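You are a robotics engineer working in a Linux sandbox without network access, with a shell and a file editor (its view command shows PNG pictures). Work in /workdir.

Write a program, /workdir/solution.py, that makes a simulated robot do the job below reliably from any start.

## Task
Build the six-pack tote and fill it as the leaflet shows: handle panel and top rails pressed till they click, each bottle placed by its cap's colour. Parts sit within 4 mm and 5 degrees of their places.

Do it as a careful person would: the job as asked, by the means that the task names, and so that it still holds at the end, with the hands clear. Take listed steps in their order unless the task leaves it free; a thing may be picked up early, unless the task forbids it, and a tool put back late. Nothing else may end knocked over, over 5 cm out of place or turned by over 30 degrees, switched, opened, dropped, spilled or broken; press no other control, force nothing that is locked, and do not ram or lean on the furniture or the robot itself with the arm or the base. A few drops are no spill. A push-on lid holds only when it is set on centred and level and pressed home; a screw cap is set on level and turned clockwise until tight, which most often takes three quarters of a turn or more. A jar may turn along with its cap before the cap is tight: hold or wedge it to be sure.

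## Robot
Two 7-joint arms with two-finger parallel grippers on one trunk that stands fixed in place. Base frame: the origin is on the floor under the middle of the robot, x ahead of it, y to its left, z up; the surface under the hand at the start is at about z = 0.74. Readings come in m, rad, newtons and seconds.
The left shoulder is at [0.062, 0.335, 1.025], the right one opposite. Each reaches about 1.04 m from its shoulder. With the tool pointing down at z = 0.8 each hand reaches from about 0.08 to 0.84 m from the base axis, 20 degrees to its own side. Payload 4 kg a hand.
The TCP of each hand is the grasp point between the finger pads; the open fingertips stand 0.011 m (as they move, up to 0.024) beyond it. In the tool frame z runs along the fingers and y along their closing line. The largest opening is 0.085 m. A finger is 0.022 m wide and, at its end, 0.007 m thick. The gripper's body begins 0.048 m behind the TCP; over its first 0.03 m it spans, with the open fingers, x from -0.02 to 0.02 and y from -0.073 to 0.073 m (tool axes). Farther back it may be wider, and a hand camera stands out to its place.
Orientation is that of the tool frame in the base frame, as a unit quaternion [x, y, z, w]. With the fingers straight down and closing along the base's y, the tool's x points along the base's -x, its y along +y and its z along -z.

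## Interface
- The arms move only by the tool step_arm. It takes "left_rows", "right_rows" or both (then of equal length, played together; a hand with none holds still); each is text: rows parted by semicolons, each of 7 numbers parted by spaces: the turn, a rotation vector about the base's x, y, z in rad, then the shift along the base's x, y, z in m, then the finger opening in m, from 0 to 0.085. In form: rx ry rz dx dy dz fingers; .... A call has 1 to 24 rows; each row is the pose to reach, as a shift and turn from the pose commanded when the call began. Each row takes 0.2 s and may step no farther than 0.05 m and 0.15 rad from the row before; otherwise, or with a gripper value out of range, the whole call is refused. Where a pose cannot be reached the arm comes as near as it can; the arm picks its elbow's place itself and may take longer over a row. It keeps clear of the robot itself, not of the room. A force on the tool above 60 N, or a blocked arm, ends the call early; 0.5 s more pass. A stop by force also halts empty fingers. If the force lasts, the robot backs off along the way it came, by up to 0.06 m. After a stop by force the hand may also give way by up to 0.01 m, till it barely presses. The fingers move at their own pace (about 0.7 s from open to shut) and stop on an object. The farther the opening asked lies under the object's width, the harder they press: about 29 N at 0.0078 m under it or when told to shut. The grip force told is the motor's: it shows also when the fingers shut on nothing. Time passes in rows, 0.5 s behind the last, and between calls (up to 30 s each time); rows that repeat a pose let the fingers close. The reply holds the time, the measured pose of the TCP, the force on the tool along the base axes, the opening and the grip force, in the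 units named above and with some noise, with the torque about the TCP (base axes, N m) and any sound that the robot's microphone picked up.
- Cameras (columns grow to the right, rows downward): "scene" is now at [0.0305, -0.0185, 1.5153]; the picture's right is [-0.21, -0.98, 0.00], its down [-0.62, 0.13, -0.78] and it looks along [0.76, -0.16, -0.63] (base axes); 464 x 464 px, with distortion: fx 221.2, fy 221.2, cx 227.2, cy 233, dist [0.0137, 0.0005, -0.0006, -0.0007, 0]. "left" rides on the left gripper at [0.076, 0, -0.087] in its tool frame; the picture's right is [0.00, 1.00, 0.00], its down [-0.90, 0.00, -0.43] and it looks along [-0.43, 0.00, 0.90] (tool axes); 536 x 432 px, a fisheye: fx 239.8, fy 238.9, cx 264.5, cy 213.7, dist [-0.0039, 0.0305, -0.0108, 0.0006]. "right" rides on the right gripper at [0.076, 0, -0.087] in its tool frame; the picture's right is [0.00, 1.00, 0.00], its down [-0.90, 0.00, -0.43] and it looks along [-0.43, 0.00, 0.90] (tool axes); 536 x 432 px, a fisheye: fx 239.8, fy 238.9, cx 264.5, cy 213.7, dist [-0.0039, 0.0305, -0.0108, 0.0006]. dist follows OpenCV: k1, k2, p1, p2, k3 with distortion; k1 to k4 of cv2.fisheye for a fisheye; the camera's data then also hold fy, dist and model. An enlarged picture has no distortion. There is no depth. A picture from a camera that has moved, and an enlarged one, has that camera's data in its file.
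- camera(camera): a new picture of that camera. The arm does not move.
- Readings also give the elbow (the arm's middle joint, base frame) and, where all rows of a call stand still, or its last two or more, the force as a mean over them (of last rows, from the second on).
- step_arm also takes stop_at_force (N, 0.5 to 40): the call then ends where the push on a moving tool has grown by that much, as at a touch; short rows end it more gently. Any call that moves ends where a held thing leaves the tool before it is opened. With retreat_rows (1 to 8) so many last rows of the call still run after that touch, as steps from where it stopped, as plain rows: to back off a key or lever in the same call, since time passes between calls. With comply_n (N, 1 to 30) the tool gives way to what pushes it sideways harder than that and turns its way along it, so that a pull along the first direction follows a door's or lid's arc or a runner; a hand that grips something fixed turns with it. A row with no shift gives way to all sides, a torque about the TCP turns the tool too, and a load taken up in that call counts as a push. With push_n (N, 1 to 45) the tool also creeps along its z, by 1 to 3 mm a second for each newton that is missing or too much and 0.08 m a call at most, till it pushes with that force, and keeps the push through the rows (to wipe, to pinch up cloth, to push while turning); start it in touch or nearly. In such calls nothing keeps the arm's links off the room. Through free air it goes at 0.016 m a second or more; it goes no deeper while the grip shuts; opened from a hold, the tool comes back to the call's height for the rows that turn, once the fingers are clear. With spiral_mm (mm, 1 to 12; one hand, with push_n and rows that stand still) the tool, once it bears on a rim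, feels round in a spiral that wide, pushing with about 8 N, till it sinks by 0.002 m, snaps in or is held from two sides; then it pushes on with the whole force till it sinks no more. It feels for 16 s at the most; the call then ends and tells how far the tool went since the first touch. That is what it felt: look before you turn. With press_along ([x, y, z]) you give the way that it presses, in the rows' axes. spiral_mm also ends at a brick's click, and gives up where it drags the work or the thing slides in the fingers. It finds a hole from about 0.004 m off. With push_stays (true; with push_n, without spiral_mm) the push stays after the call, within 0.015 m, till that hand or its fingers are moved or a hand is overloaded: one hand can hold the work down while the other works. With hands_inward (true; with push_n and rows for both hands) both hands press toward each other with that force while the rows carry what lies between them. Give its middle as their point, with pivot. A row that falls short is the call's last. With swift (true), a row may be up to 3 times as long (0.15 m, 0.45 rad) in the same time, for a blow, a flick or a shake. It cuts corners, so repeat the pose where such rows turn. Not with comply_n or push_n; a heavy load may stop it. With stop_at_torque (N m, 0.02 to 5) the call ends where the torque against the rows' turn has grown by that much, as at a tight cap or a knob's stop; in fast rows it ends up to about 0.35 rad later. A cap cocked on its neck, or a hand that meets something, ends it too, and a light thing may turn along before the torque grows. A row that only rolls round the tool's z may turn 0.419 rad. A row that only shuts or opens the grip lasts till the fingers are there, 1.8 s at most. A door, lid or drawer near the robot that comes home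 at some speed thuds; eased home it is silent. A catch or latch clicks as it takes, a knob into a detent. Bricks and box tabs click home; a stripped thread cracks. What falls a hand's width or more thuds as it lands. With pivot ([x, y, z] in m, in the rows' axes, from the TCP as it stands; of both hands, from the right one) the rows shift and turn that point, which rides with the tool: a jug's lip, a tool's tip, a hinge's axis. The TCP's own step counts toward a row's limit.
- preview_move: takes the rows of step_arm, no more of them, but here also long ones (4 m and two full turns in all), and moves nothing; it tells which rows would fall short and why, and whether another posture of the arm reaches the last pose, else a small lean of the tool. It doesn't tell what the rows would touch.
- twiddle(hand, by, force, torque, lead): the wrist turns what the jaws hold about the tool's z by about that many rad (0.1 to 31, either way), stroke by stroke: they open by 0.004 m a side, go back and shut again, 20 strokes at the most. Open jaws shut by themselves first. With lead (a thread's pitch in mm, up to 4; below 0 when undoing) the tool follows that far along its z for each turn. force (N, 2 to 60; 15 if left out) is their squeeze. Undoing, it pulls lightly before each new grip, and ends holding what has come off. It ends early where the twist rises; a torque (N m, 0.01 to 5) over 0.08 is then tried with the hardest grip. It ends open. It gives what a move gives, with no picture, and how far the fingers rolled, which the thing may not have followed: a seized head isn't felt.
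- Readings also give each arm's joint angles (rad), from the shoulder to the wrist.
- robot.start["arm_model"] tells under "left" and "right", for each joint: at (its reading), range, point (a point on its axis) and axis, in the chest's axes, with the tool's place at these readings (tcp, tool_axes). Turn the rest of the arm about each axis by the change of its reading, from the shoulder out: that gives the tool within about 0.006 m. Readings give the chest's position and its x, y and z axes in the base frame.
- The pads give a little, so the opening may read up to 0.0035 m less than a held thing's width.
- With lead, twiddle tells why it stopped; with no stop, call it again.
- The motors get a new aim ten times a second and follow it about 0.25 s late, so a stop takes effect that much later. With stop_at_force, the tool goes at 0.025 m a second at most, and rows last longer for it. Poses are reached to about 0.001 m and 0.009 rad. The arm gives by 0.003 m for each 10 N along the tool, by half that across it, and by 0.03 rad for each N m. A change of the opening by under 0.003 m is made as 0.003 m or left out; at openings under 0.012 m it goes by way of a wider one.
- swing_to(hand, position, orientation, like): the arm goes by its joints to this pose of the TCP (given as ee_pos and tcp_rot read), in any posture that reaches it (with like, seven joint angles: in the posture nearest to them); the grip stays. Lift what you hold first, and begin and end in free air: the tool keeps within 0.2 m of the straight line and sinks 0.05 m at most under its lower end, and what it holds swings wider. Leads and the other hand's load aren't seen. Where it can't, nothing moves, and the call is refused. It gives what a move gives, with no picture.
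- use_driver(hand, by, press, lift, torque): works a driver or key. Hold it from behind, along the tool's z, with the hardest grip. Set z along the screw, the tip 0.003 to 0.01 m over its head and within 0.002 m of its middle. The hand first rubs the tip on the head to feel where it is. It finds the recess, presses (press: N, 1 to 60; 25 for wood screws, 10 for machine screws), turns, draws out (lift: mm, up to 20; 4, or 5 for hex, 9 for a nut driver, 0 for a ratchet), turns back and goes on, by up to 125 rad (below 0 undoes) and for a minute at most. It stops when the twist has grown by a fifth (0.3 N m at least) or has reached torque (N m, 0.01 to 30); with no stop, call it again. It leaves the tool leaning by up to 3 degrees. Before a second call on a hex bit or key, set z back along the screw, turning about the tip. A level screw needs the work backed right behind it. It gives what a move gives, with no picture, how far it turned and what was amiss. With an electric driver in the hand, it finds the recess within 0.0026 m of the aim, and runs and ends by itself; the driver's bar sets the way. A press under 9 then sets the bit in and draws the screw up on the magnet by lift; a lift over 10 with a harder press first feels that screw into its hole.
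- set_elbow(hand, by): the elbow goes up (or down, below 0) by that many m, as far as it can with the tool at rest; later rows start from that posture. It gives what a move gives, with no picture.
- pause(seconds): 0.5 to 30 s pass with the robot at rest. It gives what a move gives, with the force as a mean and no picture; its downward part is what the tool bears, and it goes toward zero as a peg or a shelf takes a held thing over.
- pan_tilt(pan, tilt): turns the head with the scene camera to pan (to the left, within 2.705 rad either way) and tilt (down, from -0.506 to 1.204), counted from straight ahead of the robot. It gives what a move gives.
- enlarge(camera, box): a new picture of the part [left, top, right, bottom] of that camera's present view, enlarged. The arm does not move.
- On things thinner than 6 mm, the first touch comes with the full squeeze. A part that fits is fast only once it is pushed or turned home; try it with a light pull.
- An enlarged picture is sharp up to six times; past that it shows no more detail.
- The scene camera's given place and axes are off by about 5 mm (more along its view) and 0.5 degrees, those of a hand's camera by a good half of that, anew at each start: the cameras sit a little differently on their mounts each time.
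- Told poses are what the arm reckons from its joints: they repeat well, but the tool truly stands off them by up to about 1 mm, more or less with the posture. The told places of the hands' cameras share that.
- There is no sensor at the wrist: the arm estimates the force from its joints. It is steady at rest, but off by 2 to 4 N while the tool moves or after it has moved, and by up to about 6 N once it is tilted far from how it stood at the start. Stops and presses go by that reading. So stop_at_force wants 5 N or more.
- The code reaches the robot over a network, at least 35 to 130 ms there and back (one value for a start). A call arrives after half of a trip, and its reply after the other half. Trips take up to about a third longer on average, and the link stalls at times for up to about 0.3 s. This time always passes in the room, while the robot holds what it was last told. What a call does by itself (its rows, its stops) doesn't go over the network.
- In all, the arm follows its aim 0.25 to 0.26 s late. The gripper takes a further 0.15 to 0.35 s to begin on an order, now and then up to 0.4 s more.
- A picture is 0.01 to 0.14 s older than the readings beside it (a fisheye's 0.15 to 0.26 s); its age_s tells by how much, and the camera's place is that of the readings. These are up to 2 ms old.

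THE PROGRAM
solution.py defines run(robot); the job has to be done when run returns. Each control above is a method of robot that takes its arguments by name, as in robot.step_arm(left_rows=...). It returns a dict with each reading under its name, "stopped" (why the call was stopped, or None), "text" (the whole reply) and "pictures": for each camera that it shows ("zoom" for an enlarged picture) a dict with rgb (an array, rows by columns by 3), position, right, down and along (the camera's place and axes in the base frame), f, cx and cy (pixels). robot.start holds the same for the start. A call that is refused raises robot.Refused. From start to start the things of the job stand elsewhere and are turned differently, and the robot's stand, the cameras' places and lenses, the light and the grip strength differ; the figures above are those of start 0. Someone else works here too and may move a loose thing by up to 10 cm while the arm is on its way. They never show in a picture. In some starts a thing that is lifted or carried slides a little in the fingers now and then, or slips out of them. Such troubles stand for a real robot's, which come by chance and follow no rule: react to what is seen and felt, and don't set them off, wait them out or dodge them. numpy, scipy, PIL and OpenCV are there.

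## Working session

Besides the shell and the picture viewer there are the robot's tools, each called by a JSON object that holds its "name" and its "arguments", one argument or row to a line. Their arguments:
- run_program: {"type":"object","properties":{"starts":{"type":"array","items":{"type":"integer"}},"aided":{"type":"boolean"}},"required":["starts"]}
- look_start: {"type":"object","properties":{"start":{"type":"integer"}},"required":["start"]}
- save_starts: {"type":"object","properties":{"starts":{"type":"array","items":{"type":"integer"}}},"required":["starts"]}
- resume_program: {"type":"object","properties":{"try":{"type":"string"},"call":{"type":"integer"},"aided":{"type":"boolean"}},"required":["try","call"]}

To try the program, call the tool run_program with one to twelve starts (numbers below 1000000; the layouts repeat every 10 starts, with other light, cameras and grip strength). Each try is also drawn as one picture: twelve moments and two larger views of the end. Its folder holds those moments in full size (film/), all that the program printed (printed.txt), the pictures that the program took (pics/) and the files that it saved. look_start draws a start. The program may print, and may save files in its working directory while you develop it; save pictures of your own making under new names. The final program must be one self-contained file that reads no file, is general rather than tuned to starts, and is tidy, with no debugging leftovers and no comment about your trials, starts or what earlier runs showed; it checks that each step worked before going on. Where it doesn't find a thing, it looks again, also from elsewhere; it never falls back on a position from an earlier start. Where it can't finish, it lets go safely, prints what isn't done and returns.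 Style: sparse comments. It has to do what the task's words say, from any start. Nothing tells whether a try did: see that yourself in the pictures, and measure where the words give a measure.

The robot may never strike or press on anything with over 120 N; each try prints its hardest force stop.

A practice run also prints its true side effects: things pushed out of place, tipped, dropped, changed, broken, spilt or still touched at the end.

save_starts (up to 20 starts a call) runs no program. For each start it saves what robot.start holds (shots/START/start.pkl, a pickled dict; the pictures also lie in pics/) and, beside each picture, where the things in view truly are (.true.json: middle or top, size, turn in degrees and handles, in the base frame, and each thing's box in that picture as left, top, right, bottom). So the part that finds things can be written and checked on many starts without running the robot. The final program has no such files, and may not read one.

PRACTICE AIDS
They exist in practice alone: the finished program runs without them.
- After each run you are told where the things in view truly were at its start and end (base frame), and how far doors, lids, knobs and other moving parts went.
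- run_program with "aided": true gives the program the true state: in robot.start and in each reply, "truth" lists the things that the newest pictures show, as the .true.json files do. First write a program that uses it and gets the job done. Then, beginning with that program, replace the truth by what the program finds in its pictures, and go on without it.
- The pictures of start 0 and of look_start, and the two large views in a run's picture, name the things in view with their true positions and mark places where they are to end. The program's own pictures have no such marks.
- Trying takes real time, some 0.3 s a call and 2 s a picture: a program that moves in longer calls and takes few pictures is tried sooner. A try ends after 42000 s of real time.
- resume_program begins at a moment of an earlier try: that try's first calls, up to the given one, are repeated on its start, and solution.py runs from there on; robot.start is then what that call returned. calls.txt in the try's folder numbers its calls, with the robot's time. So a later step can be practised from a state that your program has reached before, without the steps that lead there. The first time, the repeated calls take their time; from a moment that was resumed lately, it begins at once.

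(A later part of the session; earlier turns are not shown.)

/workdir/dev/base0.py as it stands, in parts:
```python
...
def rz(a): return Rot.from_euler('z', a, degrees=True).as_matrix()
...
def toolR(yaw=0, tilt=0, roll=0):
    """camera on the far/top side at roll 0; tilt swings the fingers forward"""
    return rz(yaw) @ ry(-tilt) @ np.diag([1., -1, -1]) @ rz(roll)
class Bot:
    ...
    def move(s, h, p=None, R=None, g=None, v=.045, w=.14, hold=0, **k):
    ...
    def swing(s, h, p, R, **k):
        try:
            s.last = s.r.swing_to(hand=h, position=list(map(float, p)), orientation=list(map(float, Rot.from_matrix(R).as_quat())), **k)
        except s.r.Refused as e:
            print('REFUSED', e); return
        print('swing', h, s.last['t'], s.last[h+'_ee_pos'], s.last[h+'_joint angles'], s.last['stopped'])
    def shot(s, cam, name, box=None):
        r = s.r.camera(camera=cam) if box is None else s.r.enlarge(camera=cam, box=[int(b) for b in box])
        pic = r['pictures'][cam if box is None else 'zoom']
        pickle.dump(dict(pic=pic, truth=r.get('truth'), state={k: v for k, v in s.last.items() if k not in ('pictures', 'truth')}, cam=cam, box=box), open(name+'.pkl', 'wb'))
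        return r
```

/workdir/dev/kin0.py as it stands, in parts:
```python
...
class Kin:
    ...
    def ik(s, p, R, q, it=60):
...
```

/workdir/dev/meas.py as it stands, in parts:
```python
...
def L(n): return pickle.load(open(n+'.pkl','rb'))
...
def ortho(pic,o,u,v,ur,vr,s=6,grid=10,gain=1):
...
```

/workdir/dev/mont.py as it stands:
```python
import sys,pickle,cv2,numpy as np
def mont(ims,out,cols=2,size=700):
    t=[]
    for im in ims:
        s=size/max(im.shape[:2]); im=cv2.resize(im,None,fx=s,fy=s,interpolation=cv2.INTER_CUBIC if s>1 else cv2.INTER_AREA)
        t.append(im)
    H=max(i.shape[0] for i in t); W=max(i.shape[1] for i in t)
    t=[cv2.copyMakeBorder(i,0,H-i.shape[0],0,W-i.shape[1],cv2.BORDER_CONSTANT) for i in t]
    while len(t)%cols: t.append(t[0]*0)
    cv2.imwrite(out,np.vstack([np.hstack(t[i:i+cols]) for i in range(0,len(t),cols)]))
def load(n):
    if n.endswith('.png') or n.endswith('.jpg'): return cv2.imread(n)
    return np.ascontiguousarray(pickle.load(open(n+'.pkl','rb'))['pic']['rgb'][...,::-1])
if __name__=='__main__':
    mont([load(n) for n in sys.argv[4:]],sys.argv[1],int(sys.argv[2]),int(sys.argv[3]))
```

View /tmp/a.png

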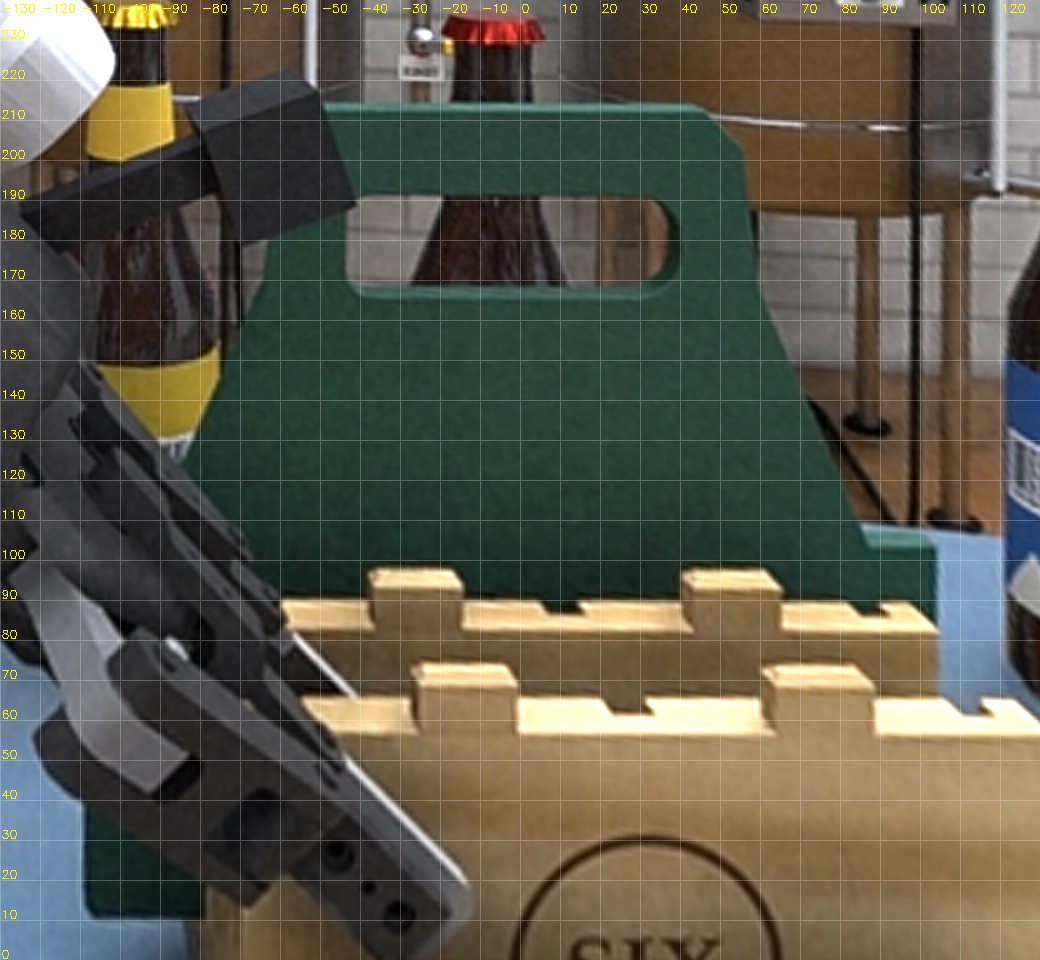

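```bash
cd /workdir/dev; cat > ex3.py <<'EOF'
def projf(pic, P):
    X = np.array([pic['right'], pic['down'], pic['along']]) @ (np.array(P)-pic['position'])
    r = np.hypot(X[0], X[1]); t = np.arctan2(r, X[2]); k = pic['dist']
    td = t*(1+k[0]*t**2+k[1]*t**4+k[2]*t**6+k[3]*t**8)
    return X[0]*td/r*pic['f']+pic['cx'], X[1]*td/r*pic['fy']+pic['cy']
def run(robot):
    b = Bot(robot); K = {h: Kin(robot.start, h) for h in ('left', 'right')}
    def sw(h, p, R, seed=(0, .5, 0, 1.4, 0, .9, 0)):
        q, e = K[h].ik(np.array(p), R, seed); print('ik', q.round(2), e)
        b.swing(h, p, R, like=[float(x) for x in q])
    def zooms(h, name, pts):
        pic = b.shot(h, name)['pictures'][h]
        for i, (P, s) in enumerate(pts):
            x, y = projf(pic, P); x = np.clip(x, s, 536-s); y = np.clip(y, s, 432-s)
            b.shot(h, name+str(i), [x-s, y-s, x+s, y+s])
    sw('left', [0.45, 0.2, 1.08], toolR(0, 25, 0))
    sw('right', [0.5, -0.25, 1.05], toolR(0, 25, 0))
    u = rz(12)[:, 0]; n = rz(12)[:, 1]; c0 = np.array([0.705, 0.038, .746])
    Z = np.array([0, 0, 1.])
    # handle
    c = c0 + 4*.038*n; R = toolR(12, 30, 0); p = c - .03*u + .205*Z
    b.move('left', p - R[:, 2]*.08, R, g=.03); b.move('left', p, R, v=.02); b.move('left', p, R, g=0, hold=3)
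    b.move('left', p+.16*Z, R); b.move('left', [.5, .05, 1.13], toolR(0, 30, 0))
    b.move('right', [0.53, -0.14, 0.995], toolR(90, 115, 0))
    o = np.array([.53, .05, 1.13-.205])
    zooms('right', 'handle', [(o+.107*Z, 110), (o+[0, 0, .03], 50), (o+[.08, 0, .03], 50), (o+[.08, 0, .1], 50), (o+[.02, 0, .18], 55)])
    b.move('right', [0.5, -0.3, 1.05], toolR(45, 60, 0))
    b.move('left', [.5, .05, 1.13], toolR(0, 120, 0))
    b.shot('scene', 'hs')
    b.move('left', [.5, .05, 1.13], toolR(0, 30, 0))
    b.move('left', p+.16*Z, R); b.move('left', p+.02*Z, R); b.move('left', p, R, v=.01, stop_at_force=8); b.move('left', g=.03, hold=3)
    b.move('left', p - R[:, 2]*.08, R)
    # divider
    c = c0; R = toolR(12, 30, 0); p = c - .045*u + .078*Z
    b.move('left', p + .2*Z, R, g=.02); b.move('left', p - R[:, 2]*.05, R); b.move('left', p, R, v=.02); b.move('left', p, R, g=0, hold=3)
    b.move('left', p+.16*Z, R); b.move('left', [.5, .0, 1.05], toolR(0, 30, 0))
    b.move('right', [0.545, -0.12, 0.975], toolR(90, 115, 0))
    o = np.array([.545, .0, 1.05-.078])
    zooms('right', 'div', [(o+.04*Z, 100), (o+[.04, 0, .02], 45), (o+[.03, 0, .065], 55)])
    b.move('right', [0.5, -0.3, 1.05], toolR(45, 60, 0))
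    b.move('left', p+.16*Z, R); b.move('left', p+.02*Z, R); b.move('left', p, R, v=.01, stop_at_force=8); b.move('left', g=.02, hold=3)
    b.move('left', p - R[:, 2]*.05, R); b.move('left', p + .2*Z, R)
    b.move('left', [.45, .3, 1.1], toolR(0, 30, 0))
    # end panel with the right hand
    c = c0 + 2*.038*n; R = toolR(12, 45, 0); p = c - .068*u + .100*Z
    b.move('right', p - R[:, 2]*.12+.05*Z, R, g=.024); b.move('right', p - R[:, 2]*.05, R); b.move('right', p, R, v=.02); b.move('right', p, R, g=0, hold=3)
    b.move('right', p+.16*Z, R); b.move('right', [.48, -.1, 1.1], toolR(0, 45, 0))
    b.move('left', [0.548, 0.04, 1.03], toolR(-90, 115, 0))
    o = np.array([.548, -.1, 1.0])
    zooms('left', 'end', [(o+.06*Z, 100), (o+[.06, 0, .02], 45), (o+[.05, 0, .10], 45), (o+[0, 0, .02], 45)])
    b.move('left', [0.45, 0.04, 1.12], toolR(-90, 115, 0))
    zooms('left', 'grip', [([.43, -.1, 1.16], 110)])
    b.move('left', [.45, .3, 1.1], toolR(0, 30, 0))
    b.move('right', [.48, -.1, 1.1], toolR(0, 135, 0))
    b.move('left', [.6, .05, 1.1], toolR(-60, 100, 0))
    zooms('left', 'endb', [([.58, -.1, 1.16], 100), ([.58, -.1, 1.11], 45)])
    b.move('left', [.45, .3, 1.1], toolR(0, 30, 0))
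    b.move('right', [.48, -.1, 1.1], toolR(0, 45, 0))
    b.move('right', p+.16*Z, R); b.move('right', p+.02*Z, R); b.move('right', p, R, v=.01, stop_at_force=8); b.move('right', g=.024, hold=3)
    b.move('right', p - R[:, 2]*.12+.05*Z, R)
    # slat
    u = rz(20)[:, 0]; c = np.array([.622, -.354, .746]); R = toolR(20, 20, 0); p = c + .032*Z
    b.move('right', p + .2*Z, R, g=.02); b.move('right', p + .04*Z, R); b.move('right', p, R, v=.02); b.move('right', p, R, g=0, hold=3)
    b.move('right', p+.16*Z, R); b.move('right', [.5, -.1, 1.05], toolR(0, 20, 0))
    b.move('left', [0.56, 0.02, 1.0], toolR(-90, 115, 0))
    o = np.array([.5, -.1, 1.05-.032])
    zooms('left', 'slat', [(o+[.02, 0, .016], 130), (o+[.09, 0, .016], 45)])
    b.move('left', [.45, .3, 1.1], toolR(0, 30, 0))
    b.move('right', [.64, -.4, .93], toolR(20, 25, 0))
    zooms('right', 'srack', [(c, 80)])
    b.move('right', p+.16*Z, R); b.move('right', p+.02*Z, R); b.move('right', p, R, v=.01, stop_at_force=8); b.move('right', g=.02, hold=3)
    b.move('right', p+.2*Z, R)
    # gripper outline, seen along its x
    b.move('right', [.5, -.1, 1.0], toolR(0, 0, 90))
    b.move('left', [0.5, 0.1, 1.02], toolR(-90, 115, 0))
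    for g in (0, .024, .05):
        b.move('right', g=g, hold=3)
        zooms('left', 'g%d_' % (g*1000), [([.5, -.1, 1.07], 90)])
    b.move('right', [.5, -.1, 1.0], toolR(0, 0, 0), g=.012)
    zooms('left', 'gside', [([.5, -.1, 1.09], 100)])
    b.move('left', [.45, .2, 1.1], toolR(0, 30, 0))
    b.move('left', [.7, .0, 1.1], toolR(45, 60, 0))
    b.move('right', [.5, -.35, 1.0], toolR(0, 45, 0), g=.085)
    b.move('right', [.78, -.55, .87], toolR(-55, 100, 0))
    zooms('right', 'bottle', [([.862, -.667, .853], 130), ([.862, -.667, .94], 50)])
EOF
cat base0.py kin0.py ex3.py > ../solution.py
```

```text
(no output)
```

{"name": "run_program", "arguments": {
  "starts": [1]
}}

```text
start 1: the program ran to its end; ended at 189 s after 110 calls; force stops 0; side effects: none; picture: runs/005_start1/film.png
truly, at the start (base frame, m): tote floor middle [0.719, -0.164, 0.748], turned -85.0 degrees; end panel middle [0.69, 0.112, 0.806], turned -78.0 degrees; cross divider middle [0.705, 0.038, 0.787], turned 12.0 degrees; end panel middle [0.682, 0.149, 0.806], turned -78.0 degrees; cross divider middle [0.697, 0.075, 0.787], turned 12.0 degrees; plain slat middle [0.622, -0.354, 0.762], turned 20.0 degrees; plain slat middle [0.634, -0.386, 0.762], turned 20.0 degrees; name slat middle [0.646, -0.418, 0.762], turned 20.0 degrees; name slat middle [0.657, -0.45, 0.762], turned 20.0 degrees; plain slat middle [0.669, -0.482, 0.762], turned 20.0 degrees; plain slat middle [0.681, -0.514, 0.762], turned 20.0 degrees; yellow-capped bottle middle [0.569, 0.32, 0.853], turned -101.0 degrees; red-capped bottle middle [0.689, 0.312, 0.853], turned -66.0 degrees; blue-capped bottle middle [0.895, 0.358, 0.853], turned 170.0 degrees; yellow-capped bottle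 middle [0.664, -0.604, 0.853], turned 84.0 degrees; red-capped bottle middle [0.862, -0.667, 0.853], turned 110.0 degrees
truly, at the end (base frame, m): tote floor middle [0.719, -0.164, 0.748], turned -85.0 degrees; end panel middle [0.694, 0.085, 0.808], turned -79.0 degrees; cross divider middle [0.704, 0.034, 0.787], turned 11.0 degrees; end panel middle [0.683, 0.146, 0.806], turned -79.0 degrees; cross divider middle [0.698, 0.069, 0.787], turned 11.0 degrees; plain slat middle [0.622, -0.353, 0.762], turned 20.0 degrees; plain slat middle [0.633, -0.385, 0.762], turned 20.0 degrees; name slat middle [0.645, -0.417, 0.762], turned 20.0 degrees; name slat middle [0.656, -0.449, 0.762], turned 20.0 degrees; plain slat middle [0.668, -0.481, 0.762], turned 20.0 degrees; plain slat middle [0.68, -0.513, 0.762], turned 20.0 degrees; yellow-capped bottle middle [0.669, 0.256, 0.771], turned -106.0 degrees; red-capped bottle middle [0.69, 0.313, 0.853], turned -67.0 degrees; blue-capped bottle middle [0.895, 0.358, 0.853], turned 170.0 degrees; yellow-capped bottle middle [0.664, -0.604, 0.853], turned 84.0 degrees; red-capped bottle middle [0.862, -0.667, 0.853], turned 110.0 degrees
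 0.0201 0.0 q [-0.838, -0.225, -0.738, 1.95, -0.248, 0.84, 0.183]
right t=154.1 err [ 0.5 -0.5  0.3] [ 0.08  0.04 -0.17] F [0.1, 0.4, 1.0] w 0.0059 28.5 q [-0.913, 0.909, -1.271, 1.616, -2.159, -0.876, 2.941]
right t=155.4 err [ 0.1  0.6 -0.5] [-0.08  0.11  0.22] F [-2.4, 0.3, -1.1] w 0.0059 28.6 q [-0.801, 0.859, -1.26, 1.607, -2.203, -0.976, 2.861]
right t=157.1 err [-0.3  0.   0.4] [ 0.06 -0.1  -0.34] F [-0.4, 1.4, 1.3] w 0.0059 28.4 q [-0.71, 1.002, -1.004, 1.759, -1.93, -0.675, 2.639]
STOP stopped in row 3 (right hand): the force on the tool changed by as much as was asked; the commanded pose now lies on the row's line, as far along as the tool got
right t=158.8 err [-0.1  0.   4.1] [-0.04 -0.    0.1 ] F [-0.5, 1.0, 2.0] w 0.0059 28.6 q [-0.698, 1.026, -0.976, 1.763, -1.894, -0.649, 2.621]
right t=160.6 err [ 0.   0.  -0.1] [0. 0. 0.] F [-0.2, 1.2, 1.4] w 0.0201 0.0 q [-0.698, 1.026, -0.976, 1.763, -1.894, -0.649, 2.621]
right t=162.3 err [-0.4  0.8  0.3] [-0.04 -0.    0.1 ] F [-1.0, 0.1, -0.9] w 0.0201 0.0 q [-0.815, 0.819, -1.312, 1.543, -2.265, -1.061, 2.911]
right t=165.7 err [ 0.6 -0.8  0.2] [-0.32 -0.16 -0.16] F [-1.8, 0.9, -0.8] w 0.0201 0.0 q [0.038, 0.6, -0.784, 1.354, -2.714, -1.356, 0.745]
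left t=170.1 err [-0.1 -0.5 -0.2] [-0.07 -0.02 -0.11] F [-2.5, 0.8, 3.0] w 0.0201 0.0 q [-0.34, 1.196, -0.333, 1.794, -1.398, 1.74, 2.904]
right t=172.1 err [ 0.1 -0.1  0.1] [-0.08 -0.08 -0.49] F [-0.9, 1.0, 0.8] w 0.0 24.1 q [0.037, 0.6, -0.785, 1.358, -2.716, -1.354, 0.742]
right t=174.2 err [ 0.   0.  -0.1] [0. 0. 0.] F [-1.1, 1.0, 0.9] w 0.0239 0.0 q [0.037, 0.6, -0.785, 1.358, -2.716, -1.354, 0.742]
right t=176.4 err [0. 0. 0.] [0. 0. 0.] F [-1.0, 1.0, 0.8] w 0.0499 0.1 q [0.037, 0.6, -0.785, 1.358, -2.716, -1.354, 0.742]
right t=179.8 err [ 0.  -0.3 -0.4] [-0.11  0.    0.23] F [0.5, 0.4, -0.3] w 0.0121 0.1 q [-0.105, 0.75, -1.166, 1.349, -2.459, -1.473, 2.128]
left t=184.8 err [-0.2  0.2 -0.5] [ 0.11 -0.27  0.03] F [-1.6, 0.6, -0.9] w 0.0201 0.1 q [-1.145, -0.391, -1.152, 1.881, -0.405, 0.909, 0.091]
left t=186.6 err [-91.2  73.6   0.6] [ -4.44  10.46 -16.4 ] F [-2.3, -1.4, 0.5] w 0.0201 0.1 q [-1.714, -1.011, -1.487, 1.3, -0.55, 1.072, -0.597]
right t=188.1 err [-1.000e-01  2.473e+02 -6.000e-01] [-0.31 44.54  0.13] F [0.0, 1.2, -0.2] w 0.0849 0.0 q [-0.113, 0.744, -1.169, 1.361, -2.457, -1.464, 2.126]
right t=188.9 err [-280.1  447.3  129.4] [47.02 91.14 40.03] F [0.1, 1.3, -0.1] w 0.0849 0.0 q [-0.112, 0.745, -1.169, 1.361, -2.457, -1.464, 2.126]
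```

```bash
cd /workdir/runs/005_start1; cut -c1-170 printed.txt | awk 'NR>4' | head -75 | cut -c1-150; python3 /workdir/dev/mont.py /tmp/a.png 4 400 handle0 handle1 handle2 handle3 handle4 div0 div1 div2 end0 end1 end2 end3 grip0 endb0 endb1 slat0 slat1 srack0 g0_0 g24_0 g50_0 gside0
```

```text
left t=20.7 err [ 0.2 -0.3 -0.3] [-0.21  0.03  0.3 ] F [-1.2, -0.3, 0.7] w 0.0304 0.1 q [0.382, 0.372, -0.091, 1.623, 0.501, 0.787, -0.967]
left t=22.1 err [0.1 0.8 0.2] [ 0.25 -0.28  0.06] F [-0.8, 0.6, -0.2] w 0.0304 0.0 q [0.374, 0.513, -0.035, 1.641, 0.56, 0.616, -1.009]
left t=23.8 err [-0.4 -0.8  0.6] [-0.02  0.16  0.  ] F [-1.5, 0.3, -0.2] w 0.0081 30.1 q [0.367, 0.515, -0.044, 1.632, 0.548, 0.628, -0.998]
left t=25.2 err [-0.5  0.3 -0.7] [-0.22  0.37  0.2 ] F [0.1, 0.5, -3.2] w 0.0081 30.2 q [0.312, 0.391, -0.126, 1.295, 0.394, 1.058, -0.756]
left t=27.0 err [-0.2 -0.4  0.6] [ 0.06 -0.27 -0.22] F [-0.9, 2.7, -1.7] w 0.0081 30.2 q [0.593, 0.218, -0.232, 1.48, 0.476, 1.11, -0.949]
right t=32.1 err [-0.1  0.   0.3] [0.29 0.2  0.16] F [-1.6, -1.9, 3.7] w 0.0853 0.1 q [-0.431, 1.283, -0.375, 1.639, -1.311, 1.737, 2.794]
right t=35.4 err [0.2 0.7 0.6] [-0.12  0.27 -0.09] F [-2.0, 1.1, 2.7] w 0.0853 0.0 q [-0.593, 0.201, -0.031, 2.196, -1.332, 1.044, 2.269]
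left t=38.7 err [ 0.9 -1.3  0.7] [0.31 4.11 0.08] F [-2.9, 0.1, -1.0] w 0.0081 30.3 q [0.99, 0.831, -0.075, 2.264, 2.14, 2.044, -3.058]
left t=41.9 err [-0.8 -0.8 -0.4] [-0.06 -0.27  0.22] F [-0.8, 0.0, -0.9] w 0.0081 29.6 q [0.358, 0.253, -0.555, 1.471, 0.586, 1.154, -1.04]
left t=44.2 err [0.5 0.1 0.8] [-0.08 -0.06 -0.14] F [-1.1, 1.2, -1.5] w 0.0081 30.0 q [0.131, 0.414, -0.415, 1.293, 0.553, 1.094, -0.853]
left t=46.4 err [-0.6  0.6 -0.6] [-0.12  0.27 -0.13] F [-1.1, 0.1, -0.3] w 0.0081 30.0 q [0.171, 0.517, -0.337, 1.597, 0.719, 0.745, -1.105]
STOP stopped in row 2 (left hand): the force on the tool changed by as much as was asked; the commanded pose now lies on the row's line, as far along 
left t=48.0 err [ 0.6  0.2 11.2] [ 0.27 -0.28 -0.05] F [-1.3, 0.0, 0.3] w 0.0081 29.7 q [0.192, 0.522, -0.311, 1.618, 0.749, 0.712, -1.14]
left t=49.8 err [0.1 0.7 0.2] [0.07 0.34 0.51] F [-1.1, -0.1, 0.4] w 0.0301 0.1 q [0.192, 0.527, -0.312, 1.606, 0.74, 0.731, -1.136]
left t=50.9 err [-0.6 -0.7 -0.3] [-0.19 -0.08 -0.17] F [-0.4, 0.1, -0.6] w 0.0301 0.0 q [0.187, 0.393, -0.367, 1.623, 0.651, 0.833, -1.077]
left t=53.1 err [0.2 0.8 0.7] [-0.06  0.05 -0.25] F [-2.8, 0.6, -1.0] w 0.0201 0.1 q [0.456, 0.672, -0.356, 1.14, 0.71, 1.11, -1.155]
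left t=54.7 err [ 0.4 -0.  -0.8] [-0.08 -0.09 -0.13] F [-1.7, -0.3, 0.8] w 0.0201 0.1 q [0.539, 0.791, -0.229, 1.445, 0.874, 0.759, -1.489]
left t=56.7 err [-1.7 -0.3 -1.1] [0.12 0.04 0.4 ] F [-0.6, -1.8, 1.0] w 0.0201 0.1 q [0.536, 0.883, -0.188, 1.405, 0.899, 0.7, -1.51]
left t=58.1 err [0.8 0.3 0.4] [ 0.13  0.07 -0.08] F [-0.6, -1.8, -0.4] w 0.0059 28.0 q [0.531, 0.883, -0.192, 1.401, 0.899, 0.7, -1.494]
left t=59.7 err [-0.6 -0.2  0.2] [ 0.01  0.17 -0.11] F [1.5, 0.3, 0.9] w 0.0059 28.2 q [0.466, 0.702, -0.33, 1.215, 0.735, 1.023, -1.218]
left t=61.9 err [ 2.  -0.1  0.4] [-0.22 -0.27 -0.06] F [-0.3, 1.8, -0.8] w 0.0059 28.2 q [0.532, 0.377, -0.456, 1.559, 0.698, 1.011, -1.246]
right t=64.3 err [0.4 0.6 0. ] [0.07 0.06 0.25] F [-1.2, -2.0, 3.0] w 0.0853 0.1 q [-0.389, 1.339, -0.391, 1.567, -1.326, 1.709, 2.786]
right t=67.4 err [-0.4 -0.8 -0.2] [-0.38 -0.45 -0.09] F [0.6, 0.2, 1.4] w 0.0853 0.1 q [-0.611, 0.202, -0.045, 2.203, -1.339, 1.04, 2.293]
left t=69.6 err [-1.2  0.5  0.4] [0.04 0.03 0.26] F [-0.2, 0.8, -0.4] w 0.0059 28.5 q [0.476, 0.696, -0.311, 1.22, 0.724, 1.018, -1.222]
left t=71.1 err [-0.1 -0.2 -0.5] [ 0.01  0.17 -0.11] F [-1.6, -1.3, -1.3] w 0.0059 28.5 q [0.522, 0.855, -0.208, 1.389, 0.867, 0.733, -1.454]
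left t=72.5 err [0.1 0.3 0.6] [ 0.26 -0.17 -0.05] F [0.0, 1.0, -0.1] w 0.0059 28.7 q [0.541, 0.881, -0.176, 1.403, 0.892, 0.695, -1.496]
left t=74.4 err [-0.3 -0.5 -0.3] [0. 0. 0.] F [-0.2, -1.4, -1.6] w 0.0201 0.1 q [0.529, 0.885, -0.202, 1.403, 0.916, 0.705, -1.511]
left t=76.1 err [ 1.3  0.8 -0.5] [-0.23  0.03 -0.06] F [-1.7, 0.6, -0.4] w 0.0201 0.1 q [0.536, 0.791, -0.23, 1.443, 0.871, 0.759, -1.487]
left t=77.6 err [-0.2 -0.1  0.6] [-0.24  0.14 -0.06] F [-0.9, 0.9, 1.1] w 0.0201 0.0 q [0.457, 0.674, -0.354, 1.136, 0.703, 1.112, -1.155]
left t=80.0 err [-0.5 -0.4 -0.4] [ 0.08 -0.38  0.14] F [-0.8, 0.3, 0.7] w 0.0201 0.1 q [0.009, -0.168, -0.098, 1.97, 0.058, 0.812, -0.138]
right t=84.4 err [ 0.6 -1.3 -0.1] [ 0.33 -0.   -0.19] F [-1.3, 1.4, 0.3] w 0.0239 0.0 q [1.473, 0.604, 0.822, 1.751, -3.021, -0.302, 2.344]
right t=85.8 err [0.1 0.1 0.7] [-0.02 -0.04  0.04] F [0.1, 1.2, 0.4] w 0.0239 0.0 q [1.269, 0.808, 0.642, 1.703, -2.763, -0.115, 2.047]
right t=87.7 err [-0.8  1.1 -0.3] [ 0.09 -0.03  0.08] F [-0.2, 1.5, 1.6] w 0.0239 0.0 q [1.173, 0.906, 0.576, 1.609, -2.613, -0.093, 1.901]
right t=89.2 err [ 0.3 -0.5  0. ] [-0.25  0.04 -0.3 ] F [-0.8, 0.3, 1.2] w 0.0121 30.2 q [1.171, 0.906, 0.576, 1.606, -2.611, -0.103, 1.899]
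right t=91.3 err [-0.3  0.2 -0.4] [-0.04  0.17  0.05] F [-0.3, 1.3, 1.0] w 0.0121 29.9 q [1.021, 0.614, 0.318, 1.454, -2.62, -0.489, 2.142]
right t=93.2 err [ 0.4  0.5 -0.7] [-0.09 -0.03  0.21] F [-0.6, 1.0, -0.9] w 0.0121 29.4 q [1.33, 0.033, 0.499, 1.96, -2.304, -0.756, 1.798]
left t=98.6 err [-0.1  1.   1.3] [-0.18  0.05  0.22] F [-1.7, 2.0, 0.9] w 0.0201 0.1 q [2.433, -1.918, 1.595, 1.686, -0.34, 0.709, 2.117]
left t=101.2 err [ 0.1 -1.3 -1.1] [ 0.11 -0.07 -0.04] F [-3.8, 0.7, 1.6] w 0.0201 0.1 q [2.358, -1.868, 1.457, 2.08, -0.414, 0.358, 2.089]
left t=106.2 err [-0.1  0.2  0.6] [-0.03 -0.02  0.11] F [-2.5, -0.7, 0.8] w 0.0201 0.0 q [-0.232, -0.166, -0.286, 1.957, -0.019, 0.82, -0.056]
right t=109.7 err [-0.6  0.2  0.6] [-0.08 -0.23  0.41] F [0.1, -2.4, 2.7] w 0.0121 29.5 q [1.393, 1.353, 0.689, 2.251, -1.393, -1.805, -0.621]
left t=114.2 err [ 0.5  0.6 -0.2] [ 0.15 -0.02 -0.11] F [-0.8, 1.4, 0.8] w 0.0201 0.0 q [0.18, 0.724, 0.202, 2.066, -2.194, 1.653, 2.766]
left t=118.9 err [ 0.5 -0.9  0. ] [ 0.22 -0.13  0.06] F [-1.0, -1.2, 0.0] w 0.0201 0.0 q [-0.365, -0.171, -0.398, 1.958, -0.056, 0.815, -0.019]
right t=122.6 err [ 0.  -0.3  0.1] [-0.19  0.23 -0.45] F [-0.7, 0.1, 0.8] w 0.0121 29.8 q [1.562, 0.037, 0.745, 1.955, -2.325, -0.759, 1.813]
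right t=124.4 err [ 0.9  0.2 -0.6] [ 0.24 -0.27  0.38] F [0.1, 0.7, 1.3] w 0.0121 29.7 q [1.04, 0.616, 0.353, 1.466, -2.644, -0.461, 2.161]
right t=125.9 err [-0.5 -0.1  0.4] [-0.18 -0.06 -0.15] F [-1.0, 0.3, -0.9] w 0.0121 29.8 q [1.159, 0.859, 0.546, 1.6, -2.574, -0.145, 1.897]
STOP stopped in row 3 (right hand): the force on the tool changed by as much as was asked; the commanded pose now lies on the row's line, as far along
right t=127.4 err [ 0.2 -0.2 11.3] [-0.25 -0.43 -0.2 ] F [-1.3, 1.0, 1.9] w 0.0121 30.3 q [1.168, 0.881, 0.564, 1.607, -2.559, -0.12, 1.864]
right t=129.4 err [-1.   0.1  0.3] [ 0.19  0.64 -0.02] F [-0.7, 1.3, 1.1] w 0.0245 0.0 q [1.155, 0.874, 0.545, 1.604, -2.559, -0.129, 1.871]
right t=131.0 err [ 0.2 -0.1 -0.1] [ 0.12  0.08 -0.02] F [-1.9, -0.2, 1.7] w 0.0245 0.1 q [1.311, 0.541, 0.552, 1.745, -2.519, -0.353, 1.908]
right t=133.9 err [ 0.4 -0.1  0.5] [ 0.19 -0.46  0.61] F [0.0, 1.6, 0.2] w 0.0205 0.1 q [-0.763, 0.698, -1.1, 1.548, -2.477, -0.935, 3.067]
right t=135.6 err [-0.5  0.6 -0.8] [-0.04  0.11 -0.  ] F [-0.8, 0.8, -0.1] w 0.0205 0.1 q [-0.709, 0.956, -1.0, 1.745, -2.021, -0.681, 2.71]
right t=136.6 err [1.  0.2 3.9] [-0.11 -0.13 -0.03] F [-1.0, -0.1, 9.0] w 0.0205 0.5 q [-0.675, 1.002, -0.929, 1.761, -1.934, -0.609, 2.642]
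right t=138.1 err [0.8 0.3 4. ] [ 0.08 -0.21 -0.35] F [-2.1, -0.1, 13.5] w 0.0059 28.6 q [-0.675, 1.0, -0.925, 1.765, -1.932, -0.606, 2.634]
right t=139.5 err [-1.9 -1.  -7.8] [0.01 0.48 0.01] F [-1.8, 0.5, 0.2] w 0.0059 28.4 q [-0.787, 0.833, -1.196, 1.616, -2.253, -0.934, 2.896]
right t=141.5 err [-0.3 -0.2  0.4] [-0.25 -0.15  0.07] F [1.4, 0.7, 0.7] w 0.0059 28.6 q [-0.141, 0.457, -1.114, 1.59, -2.402, -1.19, 2.025]
left t=147.0 err [-1.1  1.1 -0.1] [ 0.29 -0.11  0.02] F [-2.1, 1.3, 1.3] w 0.0201 0.0 q [-0.072, 1.244, -0.201, 1.576, -1.646, 1.801, 2.805]
left t=151.8 err [0.2 0.  0.7] [ 0.08 -0.27  0.14] F [0.3, -0.9, -0.4] w 0.0201 0.0 q [-0.838, -0.225, -0.738, 1.95, -0.248, 0.84, 0.183]
right t=154.1 err [ 0.5 -0.5  0.3] [ 0.08  0.04 -0.17] F [0.1, 0.4, 1.0] w 0.0059 28.5 q [-0.913, 0.909, -1.271, 1.616, -2.159, -0.876, 2.941]
right t=155.4 err [ 0.1  0.6 -0.5] [-0.08  0.11  0.22] F [-2.4, 0.3, -1.1] w 0.0059 28.6 q [-0.801, 0.859, -1.26, 1.607, -2.203, -0.976, 2.861]
right t=157.1 err [-0.3  0.   0.4] [ 0.06 -0.1  -0.34] F [-0.4, 1.4, 1.3] w 0.0059 28.4 q [-0.71, 1.002, -1.004, 1.759, -1.93, -0.675, 2.639]
STOP stopped in row 3 (right hand): the force on the tool changed by as much as was asked; the commanded pose now lies on the row's line, as far along
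right t=158.8 err [-0.1  0.   4.1] [-0.04 -0.    0.1 ] F [-0.5, 1.0, 2.0] w 0.0059 28.6 q [-0.698, 1.026, -0.976, 1.763, -1.894, -0.649, 2.621]
right t=160.6 err [ 0.   0.  -0.1] [0. 0. 0.] F [-0.2, 1.2, 1.4] w 0.0201 0.0 q [-0.698, 1.026, -0.976, 1.763, -1.894, -0.649, 2.621]
right t=162.3 err [-0.4  0.8  0.3] [-0.04 -0.    0.1 ] F [-1.0, 0.1, -0.9] w 0.0201 0.0 q [-0.815, 0.819, -1.312, 1.543, -2.265, -1.061, 2.911]
right t=165.7 err [ 0.6 -0.8  0.2] [-0.32 -0.16 -0.16] F [-1.8, 0.9, -0.8] w 0.0201 0.0 q [0.038, 0.6, -0.784, 1.354, -2.714, -1.356, 0.745]
left t=170.1 err [-0.1 -0.5 -0.2] [-0.07 -0.02 -0.11] F [-2.5, 0.8, 3.0] w 0.0201 0.0 q [-0.34, 1.196, -0.333, 1.794, -1.398, 1.74, 2.904]
right t=172.1 err [ 0.1 -0.1  0.1] [-0.08 -0.08 -0.49] F [-0.9, 1.0, 0.8] w 0.0 24.1 q [0.037, 0.6, -0.785, 1.358, -2.716, -1.354, 0.742]
right t=174.2 err [ 0.   0.  -0.1] [0. 0. 0.] F [-1.1, 1.0, 0.9] w 0.0239 0.0 q [0.037, 0.6, -0.785, 1.358, -2.716, -1.354, 0.742]
right t=176.4 err [0. 0. 0.] [0. 0. 0.] F [-1.0, 1.0, 0.8] w 0.0499 0.1 q [0.037, 0.6, -0.785, 1.358, -2.716, -1.354, 0.742]
right t=179.8 err [ 0.  -0.3 -0.4] [-0.11  0.    0.23] F [0.5, 0.4, -0.3] w 0.0121 0.1 q [-0.105, 0.75, -1.166, 1.349, -2.459, -1.473, 2.128]
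left t=184.8 err [-0.2  0.2 -0.5] [ 0.11 -0.27  0.03] F [-1.6, 0.6, -0.9] w 0.0201 0.1 q [-1.145, -0.391, -1.152, 1.881, -0.405, 0.909, 0.091]
left t=186.6 err [-91.2  73.6   0.6] [ -4.44  10.46 -16.4 ] F [-2.3, -1.4, 0.5] w 0.0201 0.1 q [-1.714, -1.011, -1.487, 1.3, -0.55, 1.072, -0.597]
right t=188.1 err [-1.000e-01  2.473e+02 -6.000e-01] [-0.31 44.54  0.13] F [0.0, 1.2, -0.2] w 0.0849 0.0 q [-0.113, 0.744, -1.169, 1.361, -2.457, -1.4
right t=188.9 err [-280.1  447.3  129.4] [47.02 91.14 40.03] F [0.1, 1.3, -0.1] w 0.0849 0.0 q [-0.112, 0.745, -1.169, 1.361, -2.457, -1.464, 2.126]
```

View /tmp/a.png

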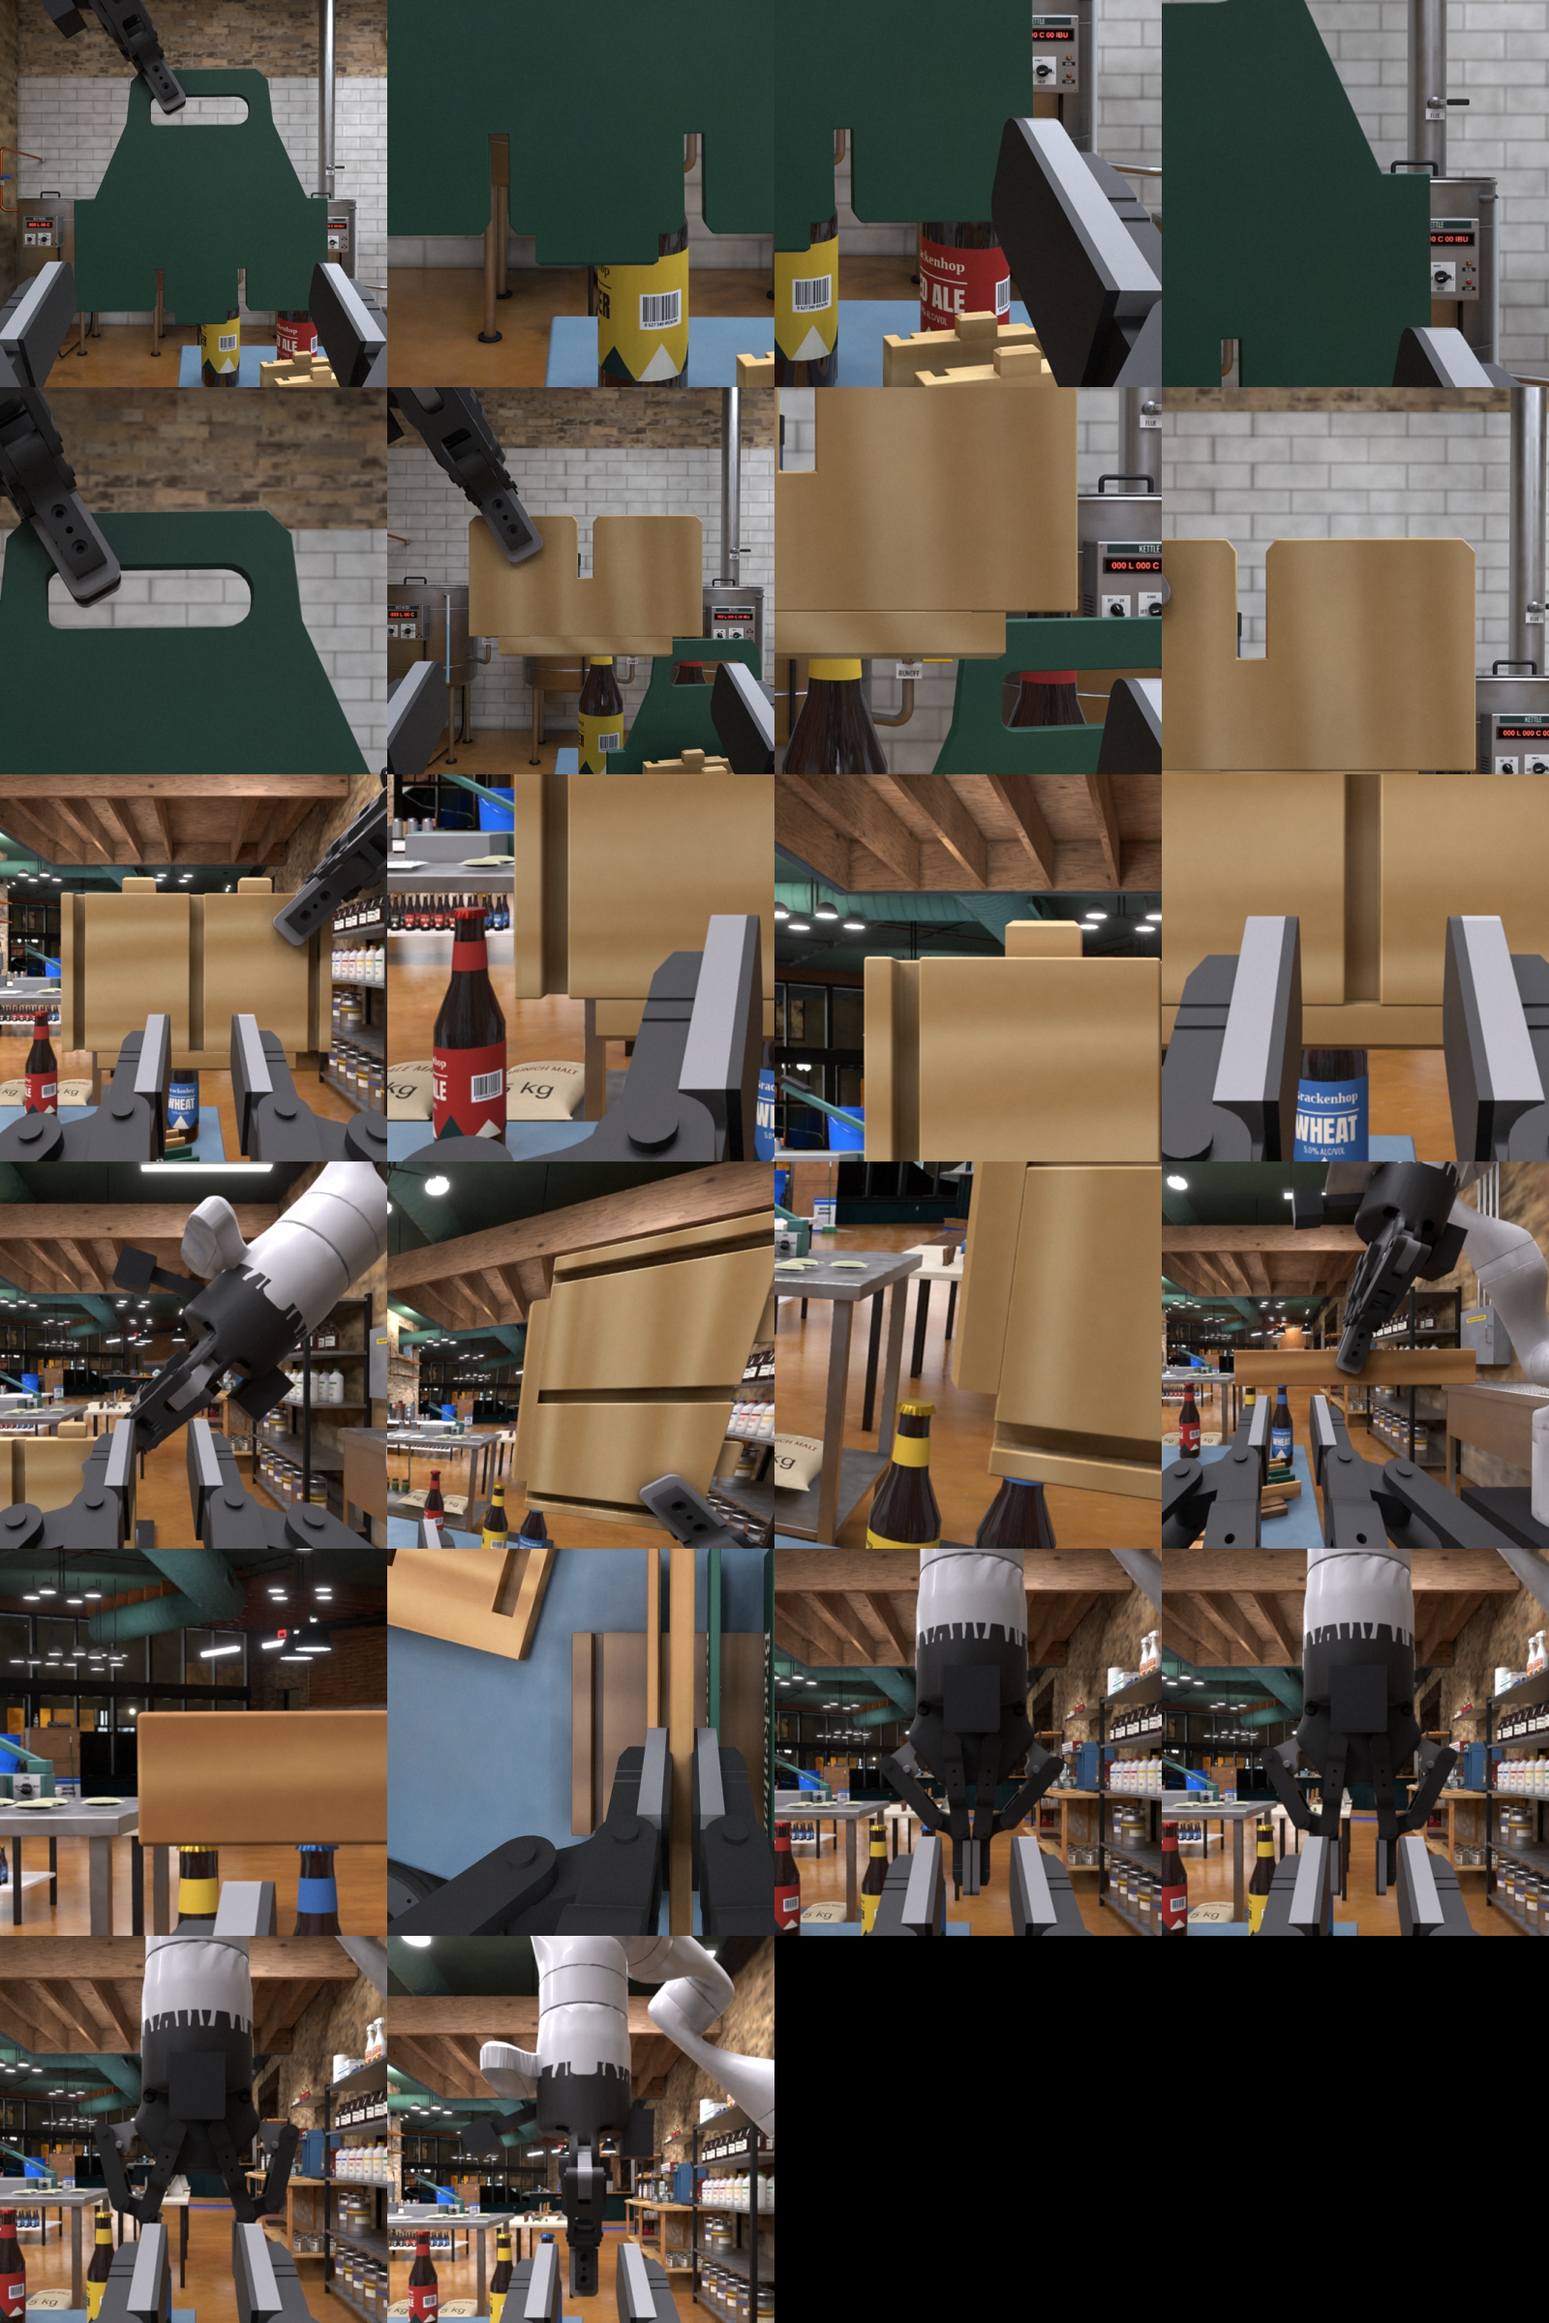

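```bash
cd /workdir/dev; python3 - <<'EOF'
exec(open('meas.py').read())
D='../runs/005_start1/'
def tool(d,h): return np.array(d['state'][h+'_ee_pos']),Rot.from_quat(d['state'][h+'_tcp_rot']).as_matrix()
d=L(D+'handle0'); p,R=tool(d,'left')
a=ortho(d['pic'],p+[.03,-.004,-.205],[1,0,0],[0,0,1],(-115,115),(-5,220),s=4,gain=1.8)
d=L(D+'div0'); p,R=tool(d,'left')
b=ortho(d['pic'],p+[.045,-.003,-.078],[1,0,0],[0,0,1],(-85,85),(-5,95),s=4,gain=1.1)
d=L(D+'end0'); p,R=tool(d,'right')
c=ortho(d['pic'],p+[.068,.006,-.1],[1,0,0],[0,0,1],(-85,85),(-2,123),s=4,gain=1.1)
cv2.imwrite('/tmp/a.png',np.hstack([a,np.vstack([b,c])]))
ims=[]
for n in ['g0_0','g24_0']:
    d=L(D+n); p,R=tool(d,'right')
    ims.append(ortho(d['pic'],p,[1,0,0],[0,0,1],(-80,80),(-30,200),s=3,gain=2.5))
d=L(D+'gside0'); p,R=tool(d,'right')
ims.append(ortho(d['pic'],p,[1,0,0],[0,0,1],(-80,120),(-30,200),s=3,gain=2.5))
cv2.imwrite('/tmp/b.png',np.hstack(ims))
EOF
```

```text
(no output)
```

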